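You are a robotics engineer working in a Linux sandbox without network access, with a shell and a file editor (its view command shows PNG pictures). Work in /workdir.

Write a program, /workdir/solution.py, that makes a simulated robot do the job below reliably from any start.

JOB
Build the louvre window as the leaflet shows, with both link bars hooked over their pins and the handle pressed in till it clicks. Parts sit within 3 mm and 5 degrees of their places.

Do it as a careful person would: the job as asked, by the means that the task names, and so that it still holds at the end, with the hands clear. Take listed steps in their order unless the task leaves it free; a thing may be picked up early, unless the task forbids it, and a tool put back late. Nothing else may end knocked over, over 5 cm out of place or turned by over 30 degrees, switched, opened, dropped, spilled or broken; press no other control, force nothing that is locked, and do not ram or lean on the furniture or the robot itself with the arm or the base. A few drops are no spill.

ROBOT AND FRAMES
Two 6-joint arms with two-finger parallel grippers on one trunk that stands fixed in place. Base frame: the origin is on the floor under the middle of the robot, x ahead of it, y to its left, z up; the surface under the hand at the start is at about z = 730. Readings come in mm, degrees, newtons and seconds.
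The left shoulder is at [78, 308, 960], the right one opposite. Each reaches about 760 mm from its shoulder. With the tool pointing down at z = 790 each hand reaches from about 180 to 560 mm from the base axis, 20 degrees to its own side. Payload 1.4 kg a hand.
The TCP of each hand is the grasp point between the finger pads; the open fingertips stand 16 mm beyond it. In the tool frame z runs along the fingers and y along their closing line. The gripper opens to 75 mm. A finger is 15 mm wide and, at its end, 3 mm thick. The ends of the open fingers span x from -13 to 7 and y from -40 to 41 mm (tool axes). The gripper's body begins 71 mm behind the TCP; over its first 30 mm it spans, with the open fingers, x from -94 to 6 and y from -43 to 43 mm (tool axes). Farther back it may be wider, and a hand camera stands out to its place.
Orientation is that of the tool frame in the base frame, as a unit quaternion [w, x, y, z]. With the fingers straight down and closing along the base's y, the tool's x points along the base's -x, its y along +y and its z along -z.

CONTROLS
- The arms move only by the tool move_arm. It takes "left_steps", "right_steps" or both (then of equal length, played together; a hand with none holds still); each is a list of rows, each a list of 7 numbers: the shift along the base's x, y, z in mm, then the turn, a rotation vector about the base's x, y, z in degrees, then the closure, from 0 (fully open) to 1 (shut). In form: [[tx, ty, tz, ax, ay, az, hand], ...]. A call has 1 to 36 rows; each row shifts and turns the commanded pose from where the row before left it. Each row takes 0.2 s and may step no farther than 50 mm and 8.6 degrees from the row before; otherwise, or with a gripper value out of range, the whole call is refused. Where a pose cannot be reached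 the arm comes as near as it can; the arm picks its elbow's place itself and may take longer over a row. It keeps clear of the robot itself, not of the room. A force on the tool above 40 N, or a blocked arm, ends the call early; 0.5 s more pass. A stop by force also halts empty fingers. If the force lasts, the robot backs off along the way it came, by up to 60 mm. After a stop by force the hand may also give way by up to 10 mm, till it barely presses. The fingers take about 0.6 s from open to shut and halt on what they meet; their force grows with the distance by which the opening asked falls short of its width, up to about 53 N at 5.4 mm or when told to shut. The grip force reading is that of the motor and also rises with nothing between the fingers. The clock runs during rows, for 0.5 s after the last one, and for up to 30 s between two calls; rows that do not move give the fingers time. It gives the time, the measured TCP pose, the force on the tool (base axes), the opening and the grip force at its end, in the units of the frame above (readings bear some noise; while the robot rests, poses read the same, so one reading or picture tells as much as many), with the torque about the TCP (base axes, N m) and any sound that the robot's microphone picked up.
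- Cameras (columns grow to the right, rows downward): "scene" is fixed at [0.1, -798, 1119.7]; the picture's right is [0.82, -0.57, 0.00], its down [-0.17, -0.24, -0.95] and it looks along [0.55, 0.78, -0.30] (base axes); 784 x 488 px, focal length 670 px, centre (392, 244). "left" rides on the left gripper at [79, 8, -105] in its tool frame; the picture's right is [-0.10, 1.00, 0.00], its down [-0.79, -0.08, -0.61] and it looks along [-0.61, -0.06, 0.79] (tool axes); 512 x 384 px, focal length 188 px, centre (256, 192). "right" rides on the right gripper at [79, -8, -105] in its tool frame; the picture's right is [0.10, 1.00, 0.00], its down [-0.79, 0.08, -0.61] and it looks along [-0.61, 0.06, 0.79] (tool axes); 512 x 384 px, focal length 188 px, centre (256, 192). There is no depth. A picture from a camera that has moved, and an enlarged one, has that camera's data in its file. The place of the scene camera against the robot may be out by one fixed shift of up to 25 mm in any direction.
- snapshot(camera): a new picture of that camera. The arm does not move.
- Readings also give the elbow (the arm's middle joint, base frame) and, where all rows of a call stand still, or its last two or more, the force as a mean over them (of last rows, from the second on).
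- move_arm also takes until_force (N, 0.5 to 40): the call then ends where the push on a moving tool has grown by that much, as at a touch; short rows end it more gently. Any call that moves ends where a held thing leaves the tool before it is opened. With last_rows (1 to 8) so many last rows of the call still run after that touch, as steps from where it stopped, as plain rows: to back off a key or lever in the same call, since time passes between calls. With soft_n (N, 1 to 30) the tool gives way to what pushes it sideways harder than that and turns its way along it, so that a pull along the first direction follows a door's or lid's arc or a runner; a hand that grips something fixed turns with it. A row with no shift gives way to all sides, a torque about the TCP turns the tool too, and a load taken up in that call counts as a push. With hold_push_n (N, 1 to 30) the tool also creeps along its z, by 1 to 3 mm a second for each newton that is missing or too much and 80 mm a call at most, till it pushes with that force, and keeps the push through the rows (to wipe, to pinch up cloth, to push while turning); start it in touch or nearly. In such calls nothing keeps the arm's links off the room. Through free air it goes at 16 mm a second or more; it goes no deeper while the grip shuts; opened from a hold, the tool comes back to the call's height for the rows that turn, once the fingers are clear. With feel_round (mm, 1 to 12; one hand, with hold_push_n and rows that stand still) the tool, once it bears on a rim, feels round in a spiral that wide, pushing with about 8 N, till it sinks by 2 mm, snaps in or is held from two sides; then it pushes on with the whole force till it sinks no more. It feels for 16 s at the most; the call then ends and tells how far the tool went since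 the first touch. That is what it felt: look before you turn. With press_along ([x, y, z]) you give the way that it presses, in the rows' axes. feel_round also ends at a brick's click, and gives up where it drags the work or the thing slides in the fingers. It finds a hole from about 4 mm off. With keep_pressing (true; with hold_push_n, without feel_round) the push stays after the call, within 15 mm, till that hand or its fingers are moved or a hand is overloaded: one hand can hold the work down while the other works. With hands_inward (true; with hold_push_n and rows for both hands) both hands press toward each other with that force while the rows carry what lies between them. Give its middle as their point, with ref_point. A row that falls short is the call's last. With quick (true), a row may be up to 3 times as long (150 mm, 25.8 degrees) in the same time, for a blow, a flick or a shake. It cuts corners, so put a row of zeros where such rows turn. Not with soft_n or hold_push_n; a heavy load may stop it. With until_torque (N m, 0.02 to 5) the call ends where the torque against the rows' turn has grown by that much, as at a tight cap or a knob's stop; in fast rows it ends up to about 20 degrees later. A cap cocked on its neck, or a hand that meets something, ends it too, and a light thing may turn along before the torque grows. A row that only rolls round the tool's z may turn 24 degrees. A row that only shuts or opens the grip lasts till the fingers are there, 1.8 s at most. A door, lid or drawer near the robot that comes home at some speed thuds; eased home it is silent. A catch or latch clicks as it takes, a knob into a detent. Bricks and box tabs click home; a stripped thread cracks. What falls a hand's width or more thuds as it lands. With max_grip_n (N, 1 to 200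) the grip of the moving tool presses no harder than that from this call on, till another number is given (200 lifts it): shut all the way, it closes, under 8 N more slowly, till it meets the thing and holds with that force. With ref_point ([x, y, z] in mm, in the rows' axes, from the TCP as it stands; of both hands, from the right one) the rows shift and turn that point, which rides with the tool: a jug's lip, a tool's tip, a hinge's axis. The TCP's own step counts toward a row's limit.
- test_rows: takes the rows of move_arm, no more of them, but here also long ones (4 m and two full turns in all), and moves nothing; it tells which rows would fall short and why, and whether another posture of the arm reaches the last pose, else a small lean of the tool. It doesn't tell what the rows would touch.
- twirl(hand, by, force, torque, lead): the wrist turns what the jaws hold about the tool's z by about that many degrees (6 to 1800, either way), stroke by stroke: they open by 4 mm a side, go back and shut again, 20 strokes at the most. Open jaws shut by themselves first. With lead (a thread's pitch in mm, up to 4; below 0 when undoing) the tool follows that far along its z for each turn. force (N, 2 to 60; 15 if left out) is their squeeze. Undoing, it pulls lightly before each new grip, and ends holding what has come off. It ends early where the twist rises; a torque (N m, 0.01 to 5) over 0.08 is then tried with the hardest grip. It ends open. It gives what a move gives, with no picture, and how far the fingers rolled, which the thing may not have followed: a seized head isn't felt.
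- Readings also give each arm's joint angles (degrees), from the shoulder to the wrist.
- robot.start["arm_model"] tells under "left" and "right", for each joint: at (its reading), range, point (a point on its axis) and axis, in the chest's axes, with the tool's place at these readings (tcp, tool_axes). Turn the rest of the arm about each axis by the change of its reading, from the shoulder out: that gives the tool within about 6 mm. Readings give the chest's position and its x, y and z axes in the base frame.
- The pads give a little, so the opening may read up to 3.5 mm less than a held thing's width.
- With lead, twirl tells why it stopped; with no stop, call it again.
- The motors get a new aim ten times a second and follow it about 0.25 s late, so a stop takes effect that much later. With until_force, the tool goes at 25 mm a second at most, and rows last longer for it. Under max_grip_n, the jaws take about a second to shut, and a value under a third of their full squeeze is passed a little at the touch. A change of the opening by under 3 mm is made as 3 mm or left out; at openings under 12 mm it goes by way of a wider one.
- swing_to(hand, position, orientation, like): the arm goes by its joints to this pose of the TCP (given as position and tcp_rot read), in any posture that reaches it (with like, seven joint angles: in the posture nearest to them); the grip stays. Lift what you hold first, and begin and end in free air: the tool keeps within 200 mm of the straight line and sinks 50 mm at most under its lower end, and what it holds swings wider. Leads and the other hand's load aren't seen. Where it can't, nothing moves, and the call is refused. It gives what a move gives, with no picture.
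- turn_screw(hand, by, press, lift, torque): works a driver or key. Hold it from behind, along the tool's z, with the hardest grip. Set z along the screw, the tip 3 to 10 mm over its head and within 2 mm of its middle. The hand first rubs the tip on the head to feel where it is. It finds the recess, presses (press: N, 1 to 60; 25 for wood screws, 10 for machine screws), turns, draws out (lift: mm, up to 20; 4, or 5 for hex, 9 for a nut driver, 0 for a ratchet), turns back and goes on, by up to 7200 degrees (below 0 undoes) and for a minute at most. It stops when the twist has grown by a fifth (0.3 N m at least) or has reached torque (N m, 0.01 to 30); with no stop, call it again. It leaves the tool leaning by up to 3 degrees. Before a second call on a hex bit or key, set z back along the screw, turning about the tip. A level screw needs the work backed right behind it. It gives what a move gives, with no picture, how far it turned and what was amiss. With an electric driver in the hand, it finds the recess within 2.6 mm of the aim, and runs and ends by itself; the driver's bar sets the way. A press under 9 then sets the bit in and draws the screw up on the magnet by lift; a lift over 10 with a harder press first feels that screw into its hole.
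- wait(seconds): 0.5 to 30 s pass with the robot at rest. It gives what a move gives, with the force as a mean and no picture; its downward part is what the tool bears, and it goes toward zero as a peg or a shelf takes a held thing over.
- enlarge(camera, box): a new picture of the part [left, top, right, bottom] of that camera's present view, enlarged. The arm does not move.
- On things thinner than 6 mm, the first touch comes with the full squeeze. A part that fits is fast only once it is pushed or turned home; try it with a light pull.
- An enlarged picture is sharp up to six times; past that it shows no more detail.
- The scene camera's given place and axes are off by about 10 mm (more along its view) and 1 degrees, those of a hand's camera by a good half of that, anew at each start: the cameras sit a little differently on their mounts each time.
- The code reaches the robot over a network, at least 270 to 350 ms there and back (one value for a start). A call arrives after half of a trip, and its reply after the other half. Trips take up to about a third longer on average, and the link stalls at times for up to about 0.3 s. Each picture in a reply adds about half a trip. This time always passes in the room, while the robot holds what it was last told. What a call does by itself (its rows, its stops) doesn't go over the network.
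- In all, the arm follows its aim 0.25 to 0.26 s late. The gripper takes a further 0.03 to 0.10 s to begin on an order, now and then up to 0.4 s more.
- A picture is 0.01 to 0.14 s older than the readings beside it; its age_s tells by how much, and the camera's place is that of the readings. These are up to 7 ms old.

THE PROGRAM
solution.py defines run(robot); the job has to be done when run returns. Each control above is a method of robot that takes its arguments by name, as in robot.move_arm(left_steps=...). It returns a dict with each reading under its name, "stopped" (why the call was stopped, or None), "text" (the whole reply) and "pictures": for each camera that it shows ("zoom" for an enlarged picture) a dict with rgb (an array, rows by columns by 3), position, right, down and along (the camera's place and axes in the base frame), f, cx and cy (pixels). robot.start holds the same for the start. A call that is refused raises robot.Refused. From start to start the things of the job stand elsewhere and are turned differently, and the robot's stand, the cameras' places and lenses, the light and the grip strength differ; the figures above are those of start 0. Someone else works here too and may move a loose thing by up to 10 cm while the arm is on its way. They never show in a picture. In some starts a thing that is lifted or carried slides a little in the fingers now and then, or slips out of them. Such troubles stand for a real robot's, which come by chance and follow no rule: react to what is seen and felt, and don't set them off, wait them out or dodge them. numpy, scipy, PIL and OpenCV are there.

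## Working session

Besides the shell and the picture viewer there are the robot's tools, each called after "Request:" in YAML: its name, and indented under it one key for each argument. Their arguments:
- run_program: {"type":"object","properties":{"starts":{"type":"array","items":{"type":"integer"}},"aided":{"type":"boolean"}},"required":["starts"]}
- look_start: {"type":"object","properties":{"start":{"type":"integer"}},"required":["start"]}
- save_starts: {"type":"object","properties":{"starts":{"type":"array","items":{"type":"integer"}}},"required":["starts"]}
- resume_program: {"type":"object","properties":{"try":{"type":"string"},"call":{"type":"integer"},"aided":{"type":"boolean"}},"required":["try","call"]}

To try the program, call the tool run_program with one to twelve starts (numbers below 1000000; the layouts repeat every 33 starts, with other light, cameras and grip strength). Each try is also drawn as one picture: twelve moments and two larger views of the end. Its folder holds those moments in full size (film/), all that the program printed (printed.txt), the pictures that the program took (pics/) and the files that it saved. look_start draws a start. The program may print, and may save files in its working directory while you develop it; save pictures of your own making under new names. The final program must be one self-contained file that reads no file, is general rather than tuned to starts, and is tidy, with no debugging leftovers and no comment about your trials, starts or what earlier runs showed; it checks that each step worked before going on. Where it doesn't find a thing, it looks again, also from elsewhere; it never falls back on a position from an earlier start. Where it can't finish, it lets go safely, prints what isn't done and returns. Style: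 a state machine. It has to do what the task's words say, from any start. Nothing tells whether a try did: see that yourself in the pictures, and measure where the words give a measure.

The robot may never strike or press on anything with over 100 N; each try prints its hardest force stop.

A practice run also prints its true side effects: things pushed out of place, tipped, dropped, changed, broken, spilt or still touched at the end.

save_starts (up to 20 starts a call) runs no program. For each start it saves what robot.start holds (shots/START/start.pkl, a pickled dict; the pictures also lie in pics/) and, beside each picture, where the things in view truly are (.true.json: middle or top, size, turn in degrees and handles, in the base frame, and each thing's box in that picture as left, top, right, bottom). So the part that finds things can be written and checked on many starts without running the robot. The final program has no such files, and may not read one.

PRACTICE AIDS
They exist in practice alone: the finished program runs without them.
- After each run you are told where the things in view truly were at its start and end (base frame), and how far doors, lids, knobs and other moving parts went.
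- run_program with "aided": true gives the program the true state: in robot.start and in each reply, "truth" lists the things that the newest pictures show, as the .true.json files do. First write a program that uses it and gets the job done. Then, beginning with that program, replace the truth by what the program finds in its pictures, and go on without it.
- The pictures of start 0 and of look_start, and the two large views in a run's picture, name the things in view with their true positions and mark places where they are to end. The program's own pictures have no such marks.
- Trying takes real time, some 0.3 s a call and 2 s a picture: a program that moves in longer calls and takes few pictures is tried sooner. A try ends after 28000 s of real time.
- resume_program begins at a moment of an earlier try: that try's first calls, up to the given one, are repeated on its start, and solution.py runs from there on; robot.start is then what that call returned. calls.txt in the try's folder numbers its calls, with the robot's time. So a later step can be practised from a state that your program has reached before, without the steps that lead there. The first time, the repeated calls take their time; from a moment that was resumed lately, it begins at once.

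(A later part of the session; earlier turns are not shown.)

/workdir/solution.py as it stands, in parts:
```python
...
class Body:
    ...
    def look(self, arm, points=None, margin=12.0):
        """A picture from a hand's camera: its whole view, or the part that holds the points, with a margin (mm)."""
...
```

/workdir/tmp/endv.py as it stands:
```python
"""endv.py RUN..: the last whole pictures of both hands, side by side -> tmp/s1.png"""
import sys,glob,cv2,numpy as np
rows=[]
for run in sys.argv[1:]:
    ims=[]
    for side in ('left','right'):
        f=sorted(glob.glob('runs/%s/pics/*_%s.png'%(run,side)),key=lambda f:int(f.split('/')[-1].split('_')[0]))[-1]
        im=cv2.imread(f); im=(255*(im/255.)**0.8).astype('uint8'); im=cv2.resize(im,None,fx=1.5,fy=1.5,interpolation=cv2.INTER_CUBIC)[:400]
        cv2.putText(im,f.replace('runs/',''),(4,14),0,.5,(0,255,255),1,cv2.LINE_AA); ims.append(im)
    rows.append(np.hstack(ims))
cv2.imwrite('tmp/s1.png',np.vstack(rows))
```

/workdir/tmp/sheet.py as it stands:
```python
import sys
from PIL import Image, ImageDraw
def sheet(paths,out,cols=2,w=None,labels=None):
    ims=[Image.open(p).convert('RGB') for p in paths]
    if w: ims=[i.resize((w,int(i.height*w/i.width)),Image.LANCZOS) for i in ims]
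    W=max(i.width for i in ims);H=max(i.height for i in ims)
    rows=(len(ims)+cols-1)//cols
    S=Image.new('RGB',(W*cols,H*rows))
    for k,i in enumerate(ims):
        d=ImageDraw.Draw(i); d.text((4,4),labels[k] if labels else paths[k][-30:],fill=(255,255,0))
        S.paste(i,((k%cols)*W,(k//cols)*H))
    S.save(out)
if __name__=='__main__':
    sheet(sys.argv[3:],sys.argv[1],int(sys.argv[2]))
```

```bash
cd /workdir; cat src/i_machine.py; cat dev/replay.py; cat tmp/rp3.py; cat dev/S.py
```

```text
# ---------------------------------------------------------------- the state machine

PATIENCE = 30
PATIENCE = 15  #DEV
TILES = np.array([(x, y) for x in (330, 620) for y in (-430, -150, 130, 410)], float)


class Job(Fitter):
    """Each state is a method that does one stage of the work and returns the next state."""

    def __init__(self, robot):
        super().__init__(robot)
        self.steps, self.detours = list(STEPS), 0
        self.surveyed, self.plan, self.spots = False, None, []

    @property
    def step(self):
        return self.steps[0]

    @property
    def holder(self):
        return next((arm for arm in self.arms if arm.held), None)

    def missing(self, shape):
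        """How many parts of a shape are still to be seated."""
        return sum(step.kind.shape is shape for step in self.steps)

    def calibrating(self):
        self.locate_frame()
        for arm in self.arms:
            self.sight_fingers(arm)
        return self.surveying

    def surveying(self):
        """Looks over the table; where slats, bars or the handle are missing, it begins anew, twice at the most."""
        self.survey()
        if self.detours < 2 and sum(len(self.loose(shape)) for shape in (SLAT, BAR, HANDLE)) < 6:
            raise Setback("not all parts were found")
        self.surveyed = True
        return self.choosing

    def relocating(self):
        self.relocate_frame()
        return self.routing if self.holder else self.choosing

    def choosing(self):
        """Decides how to get hold of a part, unless one already sits in the seat."""
        kind = self.step.kind
        parts = self.urgent(self.step) or self.loose(kind.shape)
        for part in parts:
            if part.merit and part.failures < 2 and self.is_near(part, self.step, 7):
                self.plan = self.right, part
                return self.reviewing
        self.plan = self.choose(self.step, parts)
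        part = self.plan.part if self.plan else next((part for part in parts if not part.merit), None)
        if part and part.merit < kind.sure:
            self.spots.insert(0, (part.centre, kind.shape.radius + (40 if part.merit else 100)))
        elif part and part.failures % 4 < 3:
            return self.picking if isinstance(self.plan, Pick) else self.dragging
        elif part:
            part.failures += 1
        return self.searching

    def searching(self):
        """Looks at the next spot; with none left, at the whole table, tile by tile."""
        shape = self.step.kind.shape
        self.detours += 1
        if not self.spots:
            usual = (400, 300 if shape is SLAT else -300)
            self.spots = [(tile, 170) for tile in TILES[np.argsort(norm(TILES - usual))]]
        self.inspect(shape, *self.spots.pop(0), self.missing(shape))
        return self.choosing

    def dragging(self):
        self.drag(self.plan)
        return self.choosing

    def picking(self):
        return self.routing if self.pick(self.step.kind, self.plan) else self.choosing

    def routing(self):
        """Decides whether this hand seats the part, passes it on, or lays it down to take it anew."""
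        arm, kind = self.holder, self.step.kind
        if arm.held.failures >= 5 and kind in (CLIPS, HANDLES):
            return self.laying_down
        costs = self.placings(arm, self.step, inv(arm.grip)[None], np.array([arm.width]))[0]
        dbg.log("routing", arm.side, costs.min())  #DEV
        if costs.min() > 200 + 100 * arm.held.failures:
            return self.passing
        arm.grip = arm.grip @ inv(kind.symmetries[costs.argmin()])
        return self.lining_up

    def examining(self):
        self.examine(self.holder)
        return self.routing

    def passing(self):
        self.detours += 1
        self.hand_over(self.holder, self.step)
        return self.routing

    def laying_down(self):
        self.holder.held.failures = 0
        self.lay_down(self.holder)
        return self.relocating

    def lining_up(self):
        if self.line_up(self.holder, self.step):
            return self.inserting
        self.detours += 1
        return self.routing

    def inserting(self):
        arm = self.holder
        self.enter(arm, self.step)
        self.press_home(arm, self.step)
        self.plan = arm, arm.held
        self.let_go(arm, 5, 35)
        return self.checking

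    def checking(self):
        arm, part = self.plan
        sits = self.check(arm, self.step, part)
        self.lift_clear(arm)
        return self.noting if sits else self.reviewing

    def reviewing(self):
        """Looks at the seat from other sides."""
        arm, part = self.plan
        part.failures += 1
        for _ in self.tour({each: part.corners for each in self.arms}, (260, 380), 2):
            if self.check(arm, self.step, part):
                return self.noting
        part.merit = 0.0
        raise Setback(f"the {self.step.kind.name} does not sit in its place")

    def noting(self):
        """Takes the step as done; once all parts of a kind are seated, no loose ones are left."""
        _, part = self.plan
        part.seat = self.steps.pop(0).seat
        if not self.missing(part.shape):
            self.things = [thing for thing in self.things if thing not in self.loose(part.shape)]
        self.move_frame(levelled(self.frame.T))
        self.detours, self.spots = 0, []
        return self.choosing if self.steps else self.parking

    def recovering(self):
        """Notes a part that has slipped out, gets the hands clear, and goes on from what is then known."""
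        self.detours += 1
        for arm in self.arms:
            if arm.held and arm.opening < SHUT:
                part, arm.held = arm.held, None
                part.T, part.merit = shift(0, 0, TABLE - part.corners[:, 2].min()) @ part.T, 0.0
                self.things.append(part)
                self.spots = [(part.centre, part.shape.radius + reach) for reach in (60, 150)]
            elif arm.held:
                arm.held.failures += 1
            self.lift_clear(arm)
        if not self.surveyed:
            return self.restarting
        if not self.frame.merit:
            return self.relocating
        if self.holder:
            return self.examining if self.holder.held.failures % 2 else self.routing
        return self.choosing

    def restarting(self):
        self.forget()
        return self.calibrating

    def giving_up(self):
        self.detours = 0
        for _ in range(5):
            with contextlib.suppress(Setback):
                if self.holder:
                    self.lay_down(self.holder)
        return self.parking

    def parking(self):
        self.travel({arm: REST for arm in self.arms})
        return None


def run(robot):
    job = Job(robot)
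    state = job.calibrating
    job, state = dbg.start(robot, globals())  #DEV
    while state:
        dbg.state(job, state)  #DEV
        try:
            state = state()
        except (Setback, robot.Refused, ValueError, IndexError, cv2.error) as trouble:
            print(f"While {state.__name__.replace('_', ' ')}: {trouble}")
            dbg.setback()  #DEV
            state = None if state in (job.giving_up, job.parking) else job.recovering
        if job.detours > PATIENCE:
            state = job.giving_up
    for step in job.steps:
        print("Not done:", step.name)
"""replays the recorded replies of a run: job=replay.job(SS,run); job.calibrating(); job.surveying()"""
import re,json,glob,ast,numpy as np,cv2,os,pickle
def pic(path):
    d=json.load(open(path[:-4]+'.json')); d['rgb']=cv2.imread(path)[...,::-1].copy(); return d
def blocks(run):
    out=[]; P=[p for p in sorted(glob.glob(f'/workdir/runs/{run}/pics/*.png'),key=lambda p:int(os.path.basename(p).split('_')[0])) if '/000_' not in p]
    for b in open(f'/workdir/runs/{run}/replies.txt').read().split('== ')[1:]:
        h,*ls=b.splitlines(); n,m=int(h.split()[0]),h.split()[1]; r={'text':'\n'.join(ls),'stopped':None,'n':n,'method':m}
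        for l in ls:
            k,_,v=l.partition(': ')
            try: r[k]=ast.literal_eval(v)
            except Exception: pass
        if m!='move_arm':
            p=P.pop(0); r['pic']=p
        out.append(r)
    return out
class Mock:
    Refused=KeyError
    def __init__(s,run):
        s.B=blocks(run); s.k=0
    def next(s,**a):
        r=dict(s.B[s.k]); s.k+=1
        if 'pic' in r: r['pictures']={os.path.basename(r['pic']).split('_')[1][:-4]:pic(r['pic'])}
        return r
    move_arm=snapshot=enlarge=next
def job(SS,run,st='000_calibrating'):
    rb=Mock(run); SS.dbg.G=vars(SS); J,_,rb.k=SS.dbg.load(f'/workdir/runs/{run}/st/{st}.pkl',vars(SS),rb); rb.k or J.forget(); SS.dbg.VIEWS.clear()
    def travel(*a):
        while rb.B[rb.k]['method']=='move_arm': J.call('move_arm')
    J.visit=travel; J.travel=travel
    def look(arm,points=None,margin=12):
        r=J.call('snapshot'); v=SS.View(list(r['pictures'].values())[0],arm,np.vstack([J.balls(e,load=False) for e in J.arms])); SS.dbg.seen(v); return v
    J.look=look
    return J
import sys,time; sys.path.insert(0,'dev'); sys.path.insert(0,'tmp')
from S import *
import S as SS, replay, json, glob
from truth import truth
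for run in sys.argv[1:]:
    lay=int(run.split('start')[1])%33
    J=replay.job(SS,run); t=time.time(); log=dbg.log
    dbg.log=lambda *a: log(*a) if a[0] in('tray','standing','handle') else None
    J.calibrating(); J.survey(); dbg.log=log
    T=truth(lay); F=[x for x in T if x['name']=='louvre frame'][0]
    print('==',run,'%.0fs'%(time.time()-t),'frame err',J.frame.T[:2,3]-F['centre'][:2])
    for k,n in dbg.NAME.items():
        tt=[x for x in T if x['name']==n]
        for p in J.loose(vars(SS)[k]):
            x=min(tt,key=lambda x:norm(p.centre-x['centre'])); print('  ',k,p.centre.round(),'err',(p.centre-x['centre']).round(),'%.2f'%p.merit)
    V=dbg.VIEWS
    for v in V: v.masks={}
    dbg.save('tmp/sv_%s.pkl'%run,(J.things,J.frame,None,J.arms,V,J.calibration))
import sys; sys.path.insert(0,'/workdir')
import build as _b
exec(compile(_b.text(),'/workdir/tmp/_all.py','exec'),globals()); open('/workdir/tmp/_all.py','w').write(_b.text())
np.set_printoptions(suppress=True,linewidth=200,precision=2)
```

```bash
cd /workdir; python tmp/endv.py 044_start1120 044_start1100 044_start1105 044_start1121; cat dev/dbg.py | sed -n 1,200p | grep -n "def \|resume\|stop" 
```

```text
2:def draw(view,outlines=(),scale=2,gam=0.7,mask=False,text=None):
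12:def show(ims,cols,path='/workdir/tmp/s1.png'):
17:def begin(robot):
21:def log(*a):
23:def seen(view):
25:def moved(body,plans,done):
29:def save(name,obj):
32:        def persistent_id(s,o):
41:def load(name,G_,robot=None):
43:        def persistent_load(s,p): return robot if p[0]=='robot' else G_.get(p[1])
47:def called(method,reply):
53:        if LIVE and any(w in l for w in('heard','stopped','left the','slip')): log('   HEARD',CALLS,l[:230])
54:def start(robot,G_):
57:        name=(G.get('_RESUME') or open('/workdir/tmp/resume.txt').read()).split()
58:        job,state,CALLS=load(name[0],G,robot); log('resumed',name,state,CALLS)
65:def state(job,state):
70:def fit(tag,outlines,item,before,frame=None,wholes=()):
92:def setback():
```

View /workdir/tmp/s1.png

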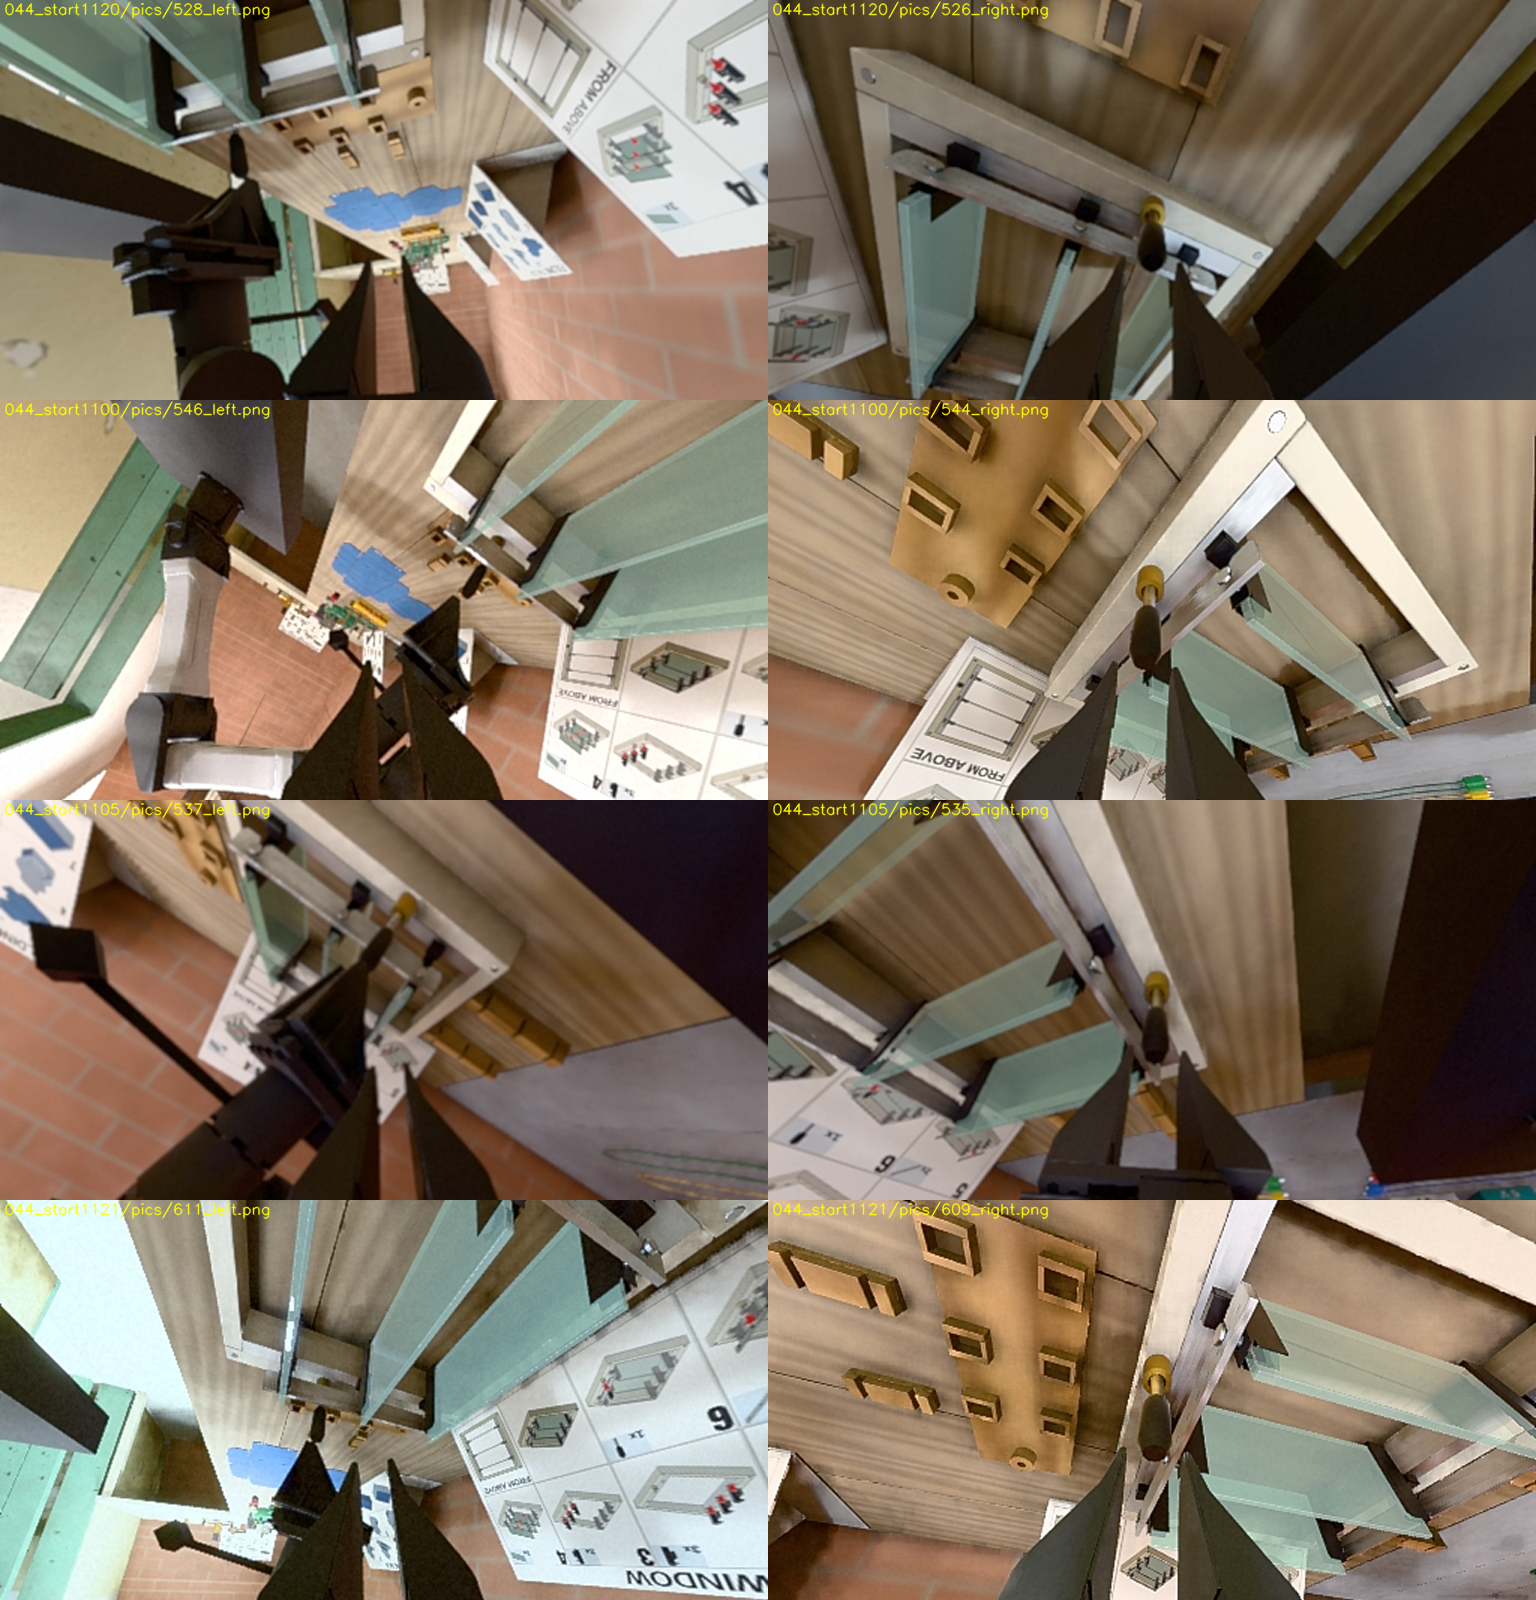

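```bash
cd /workdir; sed -n 15,100p dev/dbg.py; ls runs/044_start1120/pics/*_{left,right}.png | sort -t/ -k4 -n | tail -24 | xargs -n1 basename | tr '\n' ' '; cat tmp/droptest.py | head -30; cat build.py
```

```text
    cv2.imwrite(path,S[...,::-1])
VIEWS=[]; T0=time.time(); LIVE=False
def begin(robot):
    global LIVE; LIVE=True
    np.set_printoptions(suppress=True,linewidth=220,precision=1)
    sys.stdout=open('out.txt','w',buffering=1)
def log(*a):
    print('[%4d]'%(time.time()-T0),*a)
def seen(view):
    view.n=len(VIEWS); view.T_read=view.T.copy(); view.truth=TRUTH; VIEWS.append(view)
def moved(body,plans,done):
    if LIVE:
        for arm,rows in plans.items():
            g=arm.fk(rows[-1]); log('   move',arm.side,len(rows),'to',g[:3,3],'err',arm.tool[:3,3]-g[:3,3],'dq',arm.q-rows[-1],'F',arm.force,'w',arm.opening,'' if done else 'STOPPED')
def save(name,obj):
    import __main__,types
    class P(pickle.Pickler):
        def persistent_id(s,o):
            if type(o).__name__=='Robot' or type(o).__name__=='Mock': return ('robot',)
            if type(o).__name__=='Kind': return ('g',[k for k,v in G.items() if v is o][0])
            if isinstance(o,type) and o.__name__ in G and G[o.__name__] is o: return ('g',o.__name__)
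            if type(o).__name__=='Shape':
                for k,v in G.items():
                    if v is o: return ('g',k)
            return None
    P(open(name,'wb')).dump(obj)
def load(name,G_,robot=None):
    class U(pickle.Unpickler):
        def persistent_load(s,p): return robot if p[0]=='robot' else G_.get(p[1])
    return U(open(name,'rb')).load()
G={}
CALLS=0; TRUTH=[]; FITS=0
def called(method,reply):
    global CALLS,TRUTH; CALLS+=1
    if reply.get('truth') and reply.get('pictures'): TRUTH=reply['truth']
    t=reply.get('text','')
    if LIVE: open('replies.txt','a').write('== %d %s %s\n%s\n'%(CALLS,method,[k for k in reply if not k.startswith(('left_','right_'))],t))
    for l in t.splitlines():
        if LIVE and any(w in l for w in('heard','stopped','left the','slip')): log('   HEARD',CALLS,l[:230])
def start(robot,G_):
    global G,CALLS; G=G_; begin(robot); os.makedirs('st',exist_ok=True); os.makedirs('fit',exist_ok=True)
    if 'scene' not in (robot.start.get('pictures') or {}):
        name=(G.get('_RESUME') or open('/workdir/tmp/resume.txt').read()).split()
        job,state,CALLS=load(name[0],G,robot); log('resumed',name,state,CALLS)
        for arm in job.arms: arm.read(robot.start); vars(arm).setdefault('lead',np.zeros(6)); vars(arm).setdefault('trail',__import__('collections').deque(maxlen=16))
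        for k,v in dict(detours=0,plan=None,spots=[],surveyed=True,clicks=0).items(): vars(job).setdefault(k,v)
        job.frame.merit=1.
        if len(name)>2: exec(' '.join(name[2:]),G,dict(job=job))
        return job,getattr(job,name[1] if len(name)>1 else state)
    job=G['Job'](robot); return job,job.calibrating
def state(job,state):
    log('STATE',state.__name__,'call',CALLS,'step',12-len(job.steps))
    w=job.wide_views; job.wide_views=[]; job.calibration.cov=None
    save('st/%03d_%s.pkl'%(CALLS,state.__name__),(job,state.__name__,CALLS)); job.wide_views=w
NAME={'CLIP':'slat clip','SLAT':'glass slat','BAR':'link bar','HANDLE':'louvre handle'}
def fit(tag,outlines,item,before,frame=None,wholes=()):
    global FITS; FITS+=1
    if not LIVE: return
    sh,ln=G['support'](outlines,item if hasattr(item,'shape') else None); extra=''; views=list({id(o.view):o.view for o in outlines}.values())
    if item is None:
        for k,v in enumerate(views): cv2.imwrite('fit/%03d_%d.jpg'%(FITS,k),draw(v,outlines,1.5,text='%d %s'%(FITS,tag))[...,::-1])
        return log('FIT',FITS,tag)
    c=G['shift'](*item.shape.centre) if hasattr(item,'shape') else np.eye(4)
    if hasattr(item,'shape'):
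        n=[v for k,v in NAME.items() if G[k] is item.shape][0]; T=[t for v in views for t in v.truth if t['name']==n]
        if T:
            t=min(T,key=lambda t:np.linalg.norm(item.centre-t['centre'])); e=item.centre-t['centre']; extra='| err %s'%e
            F=[t for v in views for t in v.truth if t['name']=='louvre frame']
            if frame and F:
                Ft=G['shift'](*F[0]['centre'][:2],730)@G['turn']('z',F[0]['yaw'])
                extra='| in frame %s true %s tilt %s yaw %s'%(G['put'](G['inv'](frame.T),item.centre),G['put'](G['inv'](Ft),np.array(t['centre'],float)),t['tilt'],(t['yaw']-F[0]['yaw']+180)%360-180)
    log('FIT',FITS,tag,'%.2f %d'%(sh,ln),G['gap'](item.T@c,before@c),extra)
    for k,v in enumerate(views): cv2.imwrite('fit/%03d_%d.jpg'%(FITS,k),draw(v,outlines,1.5,text='%d %s %s'%(FITS,tag,v.arm.side))[...,::-1])
    for v in views: v.masks={}
    save('fit/%03d.pkl'%FITS,(tag,views,item,before,frame))
    if wholes: save('fit/%03d_w.pkl'%FITS,wholes)

def setback():
    import traceback
    e=sys.exc_info()[1]
    log('SETBACK',e if isinstance(e,G['Setback']) else 'EXCEPTION '+traceback.format_exc())
414_left.png 416_right.png 419_left.png 421_right.png 430_left.png 433_right.png 443_right.png 445_left.png 451_right.png 454_left.png 466_right.png 468_left.png 478_right.png 480_left.png 486_right.png 488_left.png 497_right.png 499_left.png 509_right.png 511_left.png 516_right.png 518_left.png 526_right.png 528_left.png import os
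_TESTS = eval(open('/workdir/tmp/droptests.txt').read())
_index, _when, _share = _TESTS[int(os.getcwd().split('start')[-1].split('_')[0])]
PATIENCE = 10
_Job = Job


class Job(_Job):
    dropped, target, now, spares = False, None, '', ()

    def surveying(self):
        state = super().surveying()
        self.steps = [STEPS[_index]]
        return state

    def missing(self, shape):
        return {BAR: 2, SLAT: 3, HANDLE: 1, CLIP: 6}[shape]

    def choose(self, step, parts):
        parts = [p for p in parts if all(norm((p.centre - c) * [0.15 if p.shape is not CLIP else 1, 1, 1]) > 10 for c in self.spares)]
        return super().choose(step, parts)

    def routing(self):
        if not self.dropped:
            self.spares = [part.centre for part in self.loose(self.step.kind.shape)]
        return super().routing()

    def passing(self):
        self.now = 'passing'
        return super().passing()
"""python build.py [final] [extra.py]: concatenates src/*.py into solution.py (dev lines end with #DEV)."""
import sys,glob
def text(final=False,extra=()):
    s=''.join(open(f).read() for f in sorted(glob.glob('/workdir/src/[a-z]_*.py')))
    if final: s=''.join(l for l in s.splitlines(True) if not l.rstrip().endswith('#DEV'))
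    else: s='import sys; sys.path.insert(0,"/workdir/dev"); import dbg\n'+s.replace("    job = Job(robot)\n    state = job.calibrating\n","")
    return s.rstrip()+'\n'+''.join('\n\n'+open(f).read() for f in extra)
if __name__=='__main__':
    open('/workdir/solution.py','w').write(text('final' in sys.argv,[a for a in sys.argv[1:] if a.endswith('.py')]))
```

```bash
cd /workdir; python tmp/sheet.py tmp/s1.png 3 $(ls runs/044_start1120/pics/*_{left,right}.png | sort -t/ -k4 -n | tail -24 | sed -n '7,12p')
```

```text
(no output)
```

View /workdir/tmp/s1.png

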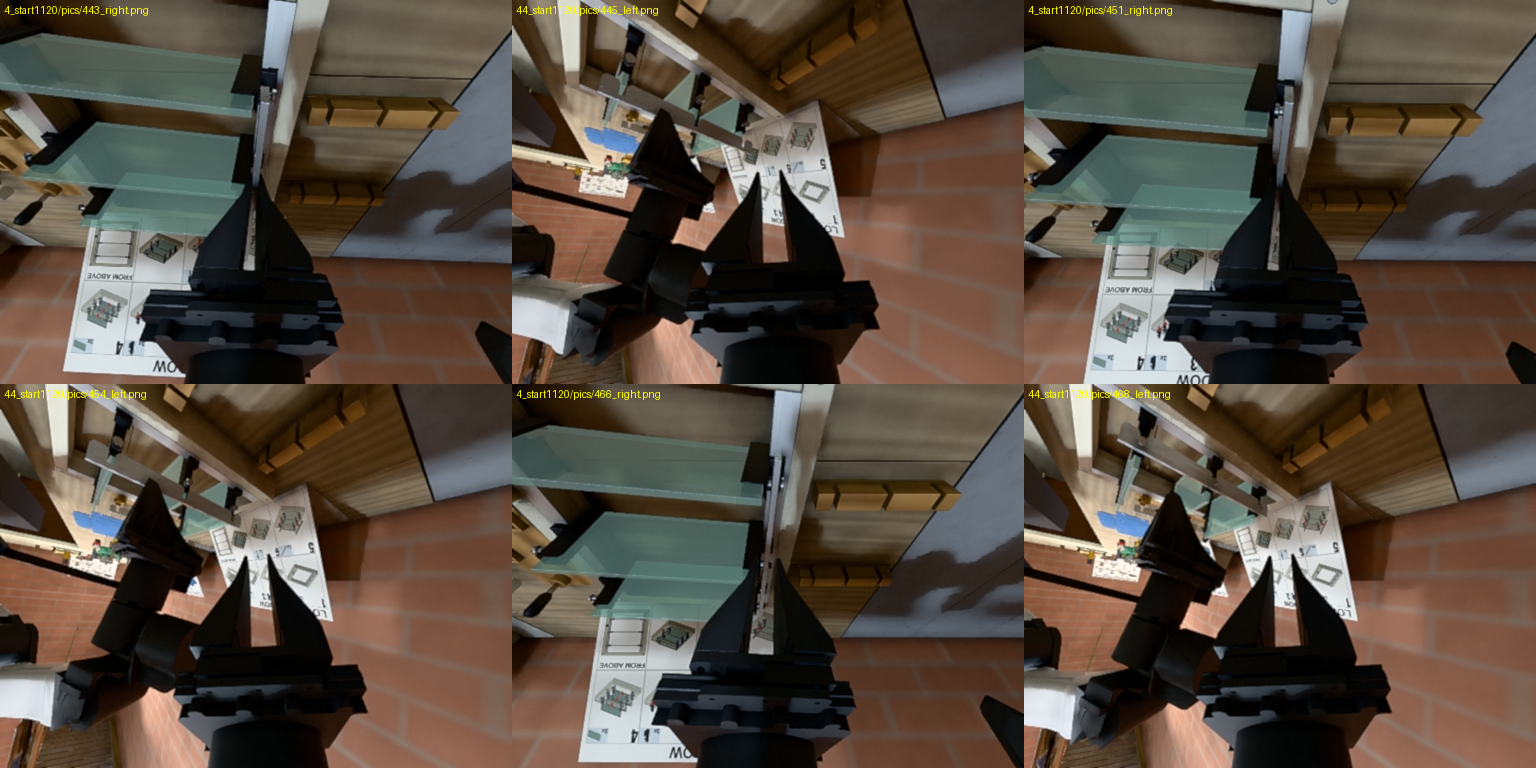

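```bash
cd /workdir
cat > tmp/first.py <<'E'
_Job = Job


class Job(_Job):
    def routing(self):
        self.look(self.right)
        self.steps = []
        return None
E
python build.py tmp/first.py; tail -12 solution.py; sed -n 1,104p src/b_models.py
```

```text
    for step in job.steps:
        print("Not done:", step.name)


_Job = Job


class Job(_Job):
    def routing(self):
        self.look(self.right)
        self.steps = []
        return None
# ---------------------------------------------------------------- the parts, each in its own axes

JAMB, SOCKET_X, SOCKET_PITCH, FRAME_TOP = 107.0, 119.0, 88.0, 45.0
BUSH, BUSH_TOP = (139.0, -44.0), 62.0
PIN_Z, NOTCH_TOP, BAR_X, HANDLE_Z, BOSS = 76.0, 17.0, 115.3, 45.7, (92.0, 0.0)


def loop(x, y, z):
    return [(x[0], y[0], z), (x[1], y[0], z), (x[1], y[1], z), (x[0], y[1], z), (x[0], y[0], z)], UP


def frame_shape():
    """Origin on the table under its middle, +x toward the jamb with the bush."""
    solids = [block((s * 128, s * 150), (-153, 153), (2, FRAME_TOP)) for s in (-1, 1)]
    solids += [block((-128, 128), (s * 135, s * 153), (2, FRAME_TOP)) for s in (-1, 1)]
    solids += [block((s * 110, s * 128), (-135, 135), (4, FRAME_TOP)) for s in (-1, 1)]
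    solids += [rod("z", BUSH, [(FRAME_TOP, 9.5), (BUSH_TOP, 9.5)])]
    lines = [loop((x - 4, x + 4), (y - 8, y + 8), FRAME_TOP)
             for x in (-SOCKET_X, SOCKET_X) for y in (-SOCKET_PITCH, 0, SOCKET_PITCH)]
    lines += [([(s * 128, -135, FRAME_TOP), (s * 128, 135, FRAME_TOP)], UP) for s in (-1, 1)]
    hole = rod("z", BUSH, [(BUSH_TOP, 5)], 12)
    shape = Shape(solids, 8, lines + [(np.vstack([hole, hole[:1]]), UP)])
    shape.weight[(shape.solid < 0) & (np.abs(np.abs(shape.points[:, 0]) - SOCKET_X) < 5)] = 4
    shape.weight[shape.points[:, 2] < 5] = 0.4
    return shape


def frame_marks():
    """Pairs of spots at the height of the frame's top, the first lighter than the second, with their weights."""
    rows = [(x, y + side, x, y, 4) for x in (-SOCKET_X, SOCKET_X) for y in (-SOCKET_PITCH, 0, SOCKET_PITCH)
            for side in (-22, 22)]
    for s, t in itertools.product((-1, 1), np.linspace(-1, 1, 8)):
        rows += [(s * 143, t * 140, s * 157, t * 140, 1), (s * 117, t * 115, s * 103, t * 115, 1),
                 (t * 140, s * 146, t * 140, s * 160, 1), (t * 95, s * 142, t * 95, s * 128, 1)]
    rows = np.array(rows, float)
    return np.c_[np.vstack([rows[:, :2], rows[:, 2:4]]), np.full(2 * len(rows), FRAME_TOP)], rows[:, 4]


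def clip_shape():
    """Origin at the foot, z up the channel, +x toward the tongue and the pin."""
    solids = [block((-16.5, 2.5), (s * 3, s * 6), (3.5, 84)) for s in (-1, 1)]
    solids += [np.vstack([block((-16.5, 2.5), (s * 3, s * 6), [84]), block((-16.5, 2.5), (s * 5.5, s * 6), [90])])
               for s in (-1, 1)]
    solids += [block((-0.5, 2.5), (-3, 3), (3.5, 90)), block((-16.5, 2.5), (-6, 6), (0, 3.5)),
               block((2.5, 16), (-8, 8), (40, 50)),
               np.vstack([block((8, 16), (-8, 8), (18, 40)), block((10, 14), (-6, 6), [14])]),
               *(rod("x", (0, PIN_Z), [(a, r), (b, r)], 16) for a, b, r in ((2.5, 5, 5), (5, 11.5, 3), (11.5, 14, 5)))]
    boxes = [block((-16.5, 2.5), (-6, 6), (0, 90)), block((2.5, 16), (-8, 8), (14, 50)),
             block((2.5, 14), (-5, 5), (71, 81))]
    balls = [beads((x, 0, 5), (x, 0, 85), 6.3) for x in (-11, -3)] + [beads((9, 0, 20), (9, 0, 43), 8.5), (9, 0, 76, 6)]
    spots = np.vstack([block((-12, -2), [0], np.linspace(5, 85, 8)), block([12], [0], (22, 33, 45))])
    return Shape(solids, 3, boxes=boxes, balls=np.vstack(balls), colour="dark", spots=spots)


def slat_shape():
    """Origin in the middle of the lower edge, x along it."""
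    x, z = grid(np.linspace(-101, 101, 25), np.linspace(4, 96, 12))
    return Shape([block((-105.5, 105.5), (-2.5, 2.5), (0, 100))], 6, balls=np.c_[x, 0 * x, z, 0 * x + 4],
                 colour="green", spots=block(np.linspace(-100, 100, 9), [0], (30, 65, 99)), load=2.5)


def bar_shape(colour, heights):
    """Origin in the middle of the notched edge, x along it; it shows a colour at these heights."""
    stops = np.array([-111.2, -SOCKET_PITCH, 0, SOCKET_PITCH, 111.2])
    teeth = [np.vstack([block((a + 3.2, b - 3.2), (-2, 2), (4.5, NOTCH_TOP)), block((a + 6, b - 6), (-1, 1), [0])])
             for a, b in zip(stops[:-1], stops[1:])]
    balls = np.vstack([beads((-105, 0, z), (105, 0, z), 3.5, 7) for z in (3.5, 12, 20.5)])
    back, whole = block((-108, 108), (-2, 2), (NOTCH_TOP, 24)), block((-108, 108), (-2, 2), (0, 24))
    return Shape([back, *teeth], 4, boxes=[whole], balls=balls, colour=colour,
                 spots=block(np.linspace(-105, 105, 22 // len(heights)), [0], heights), load=0.5)


def handle_shape():
    """Origin at the end of the shank, z toward the grip."""
    solids = [rod("z", (0, 0), rings) for rings in ([(0, 4), (35, 4)], [(35, 4.5), (41, 8), (70, 8.8), (79, 6)])]
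    balls = np.vstack([beads((0, 0, 4), (0, 0, 36), 4.2), beads((0, 0, 44), (0, 0, 71), 9)])
    return Shape(solids, 3, balls=balls, colour="dark", spots=block((-3, 3), (-3, 3), (43, 53, 63, 74)))


def tray_shape():
    """Origin on the table, x toward the boss that holds the handle."""
    spots = list(itertools.product((-90, -30, 30), (-32, 32)))
    pockets = [block((x - 11.5, x + 11.5), (y - 14, y + 14), (6, 18)) for x, y in spots]
    return Shape([block((-108, 115), (-50, 50), (0, 6)), *pockets, rod("z", BOSS, [(6, 12), (22, 12)])], 5,
                 [loop((x - 6.5, x + 6.5), (y - 9.5, y + 9.5), 18) for x, y in spots],
                 colour="orange", spots=block(np.linspace(-100, 107, 8), (-43, 0, 43), [6]))


def leaflet_shape():
    """A board that leans back; origin in the middle of its foot, x away from the reader."""
    x, y = grid(np.linspace(8, 124, 5), np.linspace(-196, 196, 8))
    steps = [block((z / 2, 195), (-210, 210), (z, z + 14)) for z in range(0, 255, 14)]
    return Shape([np.vstack([block((0, 2), (-210, 210), [0]), block((132, 134), (-210, 210), [265])])], 10,
                 boxes=steps, colour="pale", spots=np.c_[x, y, 2 * x])


CLIP, SLAT, HANDLE, TRAY = clip_shape(), slat_shape(), handle_shape(), tray_shape()
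BAR, FALLEN_BAR = bar_shape("gleaming", [24]), bar_shape("grey", (7, 18))
FRAME, LEAFLET = frame_shape(), leaflet_shape()
RACKS = {BAR: Shape([block((x - 10, x + 10), (-20, 20), (0, 17)) for x in (-45, 45)], 20),
         SLAT: Shape([block((x - 14, x + 14), (-28, 28), (0, 40)) for x in (-65, 65)], 20)}
FRAME_MARKS, FRAME_WEIGHTS = frame_marks()
```

Request:
run_program:
  starts: [1109,86]
  aided: true

```text
start 1109: the program ran to its end; ended at 121 s after 44 calls; force stops 0; side effects: lv clip2 is still touched; picture: runs/045_start1109/film.png
truly, at the start (base frame, mm): louvre frame middle [425.0, 123.0, 761.0], turned -88.0 degrees; glass slat middle [462.0, 450.0, 786.0], turned 0.0 degrees; glass slat middle [462.0, 395.0, 786.0], turned 0.0 degrees; glass slat middle [462.0, 340.0, 786.0], turned 0.0 degrees; slat clip middle [258.0, -130.0, 738.0], turned 3.0 degrees; slat clip middle [375.0, -297.0, 738.0], turned -87.0 degrees; slat clip middle [307.0, -208.0, 738.0], turned -3.0 degrees; slat clip middle [292.0, -101.0, 738.0], turned 5.0 degrees; slat clip middle [681.0, -138.0, 738.0], turned -158.0 degrees; slat clip middle [397.0, -109.0, 744.0], turned 91.0 degrees; link bar middle [462.0, -197.0, 748.0], turned -90.0 degrees; link bar middle [462.0, -237.0, 748.0], turned -90.0 degrees; louvre handle middle [554.0, -107.0, 776.0], turned 90.0 degrees; blue mailer left inner wall middle [357.0, -395.0, 731.0], turned to 0.0 degrees (shut 90.0, open 0.0); blue mailer left wall top middle [357.0, -425.0, 731.0], turned to 0.0 degrees (shut 90.0, open 0.0); louvre leaflet middle [699.0, 141.0, 863.0], turned -90.0 degrees
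truly, at the end (base frame, mm): louvre frame middle [425.0, 123.0, 761.0], turned -88.0 degrees; glass slat middle [462.0, 450.0, 786.0], turned 0.0 degrees; glass slat middle [462.0, 395.0, 786.0], turned 0.0 degrees; glass slat middle [462.0, 340.0, 786.0], turned 0.0 degrees; slat clip middle [258.0, -130.0, 738.0], turned 3.0 degrees; slat clip middle [375.0, -297.0, 738.0], turned -87.0 degrees; slat clip middle [306.0, -208.0, 768.0], turned -2.0 degrees; slat clip middle [292.0, -101.0, 738.0], turned 5.0 degrees; slat clip middle [397.0, -109.0, 744.0], turned 91.0 degrees; link bar middle [462.0, -197.0, 748.0], turned -90.0 degrees; link bar middle [462.0, -237.0, 748.0], turned -90.0 degrees; louvre handle middle [554.0, -107.0, 776.0], turned 90.0 degrees; blue mailer left inner wall middle [357.0, -395.0, 731.0], turned to 0.0 degrees (shut 90.0, open 0.0); blue mailer left outer wall middle [357.0, -456.0, 731.0], turned to -0.0 degrees (shut 90.0, open 0.0); blue mailer left front ear middle [274.0, -463.0, 731.0], turned to -0.0 degrees (shut 90.0, open 0.0); blue mailer left back ear middle [440.0, -463.0, 731.0], turned to 0.0 degrees (shut 90.0, open 0.0)
truly, parts that move: blue mailer left inner wall turns from 90 (shut) to 0 (open) degrees: 0 at the start, 0 to 0 on the way, 0 at the end; blue mailer left wall top turns from 90 (shut) to 0 (open) degrees: 0 at the start, 0 to 0 on the way, 0 at the end; blue mailer left front ear turns from 90 (shut) to 0 (open) degrees: -0 at the start, -0 to -0 on the way, -0 at the end; blue mailer left outer wall turns from 90 (shut) to 0 (open) degrees: -0 at the start, -0 to -0 on the way, -0 at the end; blue mailer left back ear turns from 90 (shut) to 0 (open) degrees: 0 at the start, 0 to 0 on the way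, 0 at the end; blue mailer left lid wing turns from 90 (shut) to 0 (open) degrees: 0 at the start, 0 to 0 on the way, 0 at the end

start 86: the program ran to its end; ended at 122 s after 45 calls; force stops 0; side effects: lv clip2 is still touched; picture: runs/045_start86/film.png
truly, at the start (base frame, mm): louvre frame middle [425.0, 123.0, 761.0], turned -88.0 degrees; glass slat middle [462.0, 450.0, 786.0], turned 0.0 degrees; glass slat middle [462.0, 395.0, 786.0], turned 0.0 degrees; glass slat middle [462.0, 340.0, 786.0], turned 0.0 degrees; slat clip middle [258.0, -130.0, 738.0], turned 3.0 degrees; slat clip middle [375.0, -298.0, 738.0], turned -87.0 degrees; slat clip middle [307.0, -208.0, 738.0], turned -3.0 degrees; slat clip middle [292.0, -102.0, 738.0], turned 5.0 degrees; slat clip middle [681.0, -138.0, 738.0], turned -158.0 degrees; slat clip middle [397.0, -109.0, 744.0], turned 91.0 degrees; link bar middle [462.0, -197.0, 748.0], turned -90.0 degrees; link bar middle [462.0, -237.0, 748.0], turned -90.0 degrees; louvre handle middle [554.0, -107.0, 776.0], turned 90.0 degrees; blue mailer left front ear middle [274.0, -463.0, 731.0], turned to -0.0 degrees (shut 90.0, open 0.0); blue mailer left outer wall middle [357.0, -456.0, 731.0], turned to -0.0 degrees (shut 90.0, open 0.0); blue mailer left wall top middle [357.0, -426.0, 731.0], turned to 0.0 degrees (shut 90.0, open 0.0)
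truly, at the end (base frame, mm): louvre frame middle [425.0, 123.0, 761.0], turned -88.0 degrees; glass slat middle [462.0, 450.0, 786.0], turned 0.0 degrees; glass slat middle [462.0, 395.0, 786.0], turned 0.0 degrees; glass slat middle [462.0, 340.0, 786.0], turned 0.0 degrees; slat clip middle [258.0, -130.0, 738.0], turned 3.0 degrees; slat clip middle [375.0, -298.0, 738.0], turned -87.0 degrees; slat clip middle [307.0, -207.0, 768.0], turned -3.0 degrees; slat clip middle [292.0, -102.0, 738.0], turned 5.0 degrees; slat clip middle [397.0, -109.0, 744.0], turned 91.0 degrees; link bar middle [462.0, -197.0, 748.0], turned -90.0 degrees; link bar middle [462.0, -237.0, 748.0], turned -90.0 degrees; louvre handle middle [554.0, -107.0, 776.0], turned 90.0 degrees; blue mailer left inner wall middle [357.0, -395.0, 731.0], turned to 0.0 degrees (shut 90.0, open 0.0); blue mailer left outer wall middle [357.0, -456.0, 731.0], turned to -0.0 degrees (shut 90.0, open 0.0); blue mailer left front ear middle [274.0, -463.0, 731.0], turned to -0.0 degrees (shut 90.0, open 0.0); blue mailer left back ear middle [440.0, -463.0, 731.0], turned to 0.0 degrees (shut 90.0, open 0.0)
truly, parts that move: blue mailer left front ear turns from 90 (shut) to 0 (open) degrees: -0 at the start, -0 to -0 on the way, -0 at the end; blue mailer left outer wall turns from 90 (shut) to 0 (open) degrees: -0 at the start, -0 to -0 on the way, -0 at the end; blue mailer left wall top turns from 90 (shut) to 0 (open) degrees: 0 at the start, 0 to 0 on the way, 0 at the end; blue mailer left inner wall turns from 90 (shut) to 0 (open) degrees: 0 at the start, 0 to 0 on the way, 0 at the end; blue mailer left back ear turns from 90 (shut) to 0 (open) degrees: 0 at the start, 0 to 0 on the way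, 0 at the end; blue mailer left lid wing turns from 90 (shut) to 0 (open) degrees: 0 at the start, 0 to 0 on the way, 0 at the end; blue mailer lid turns from 90 (shut) to 0 (open) degrees: -0 at the start, -0 to -0 on the way, -0 at the end
```

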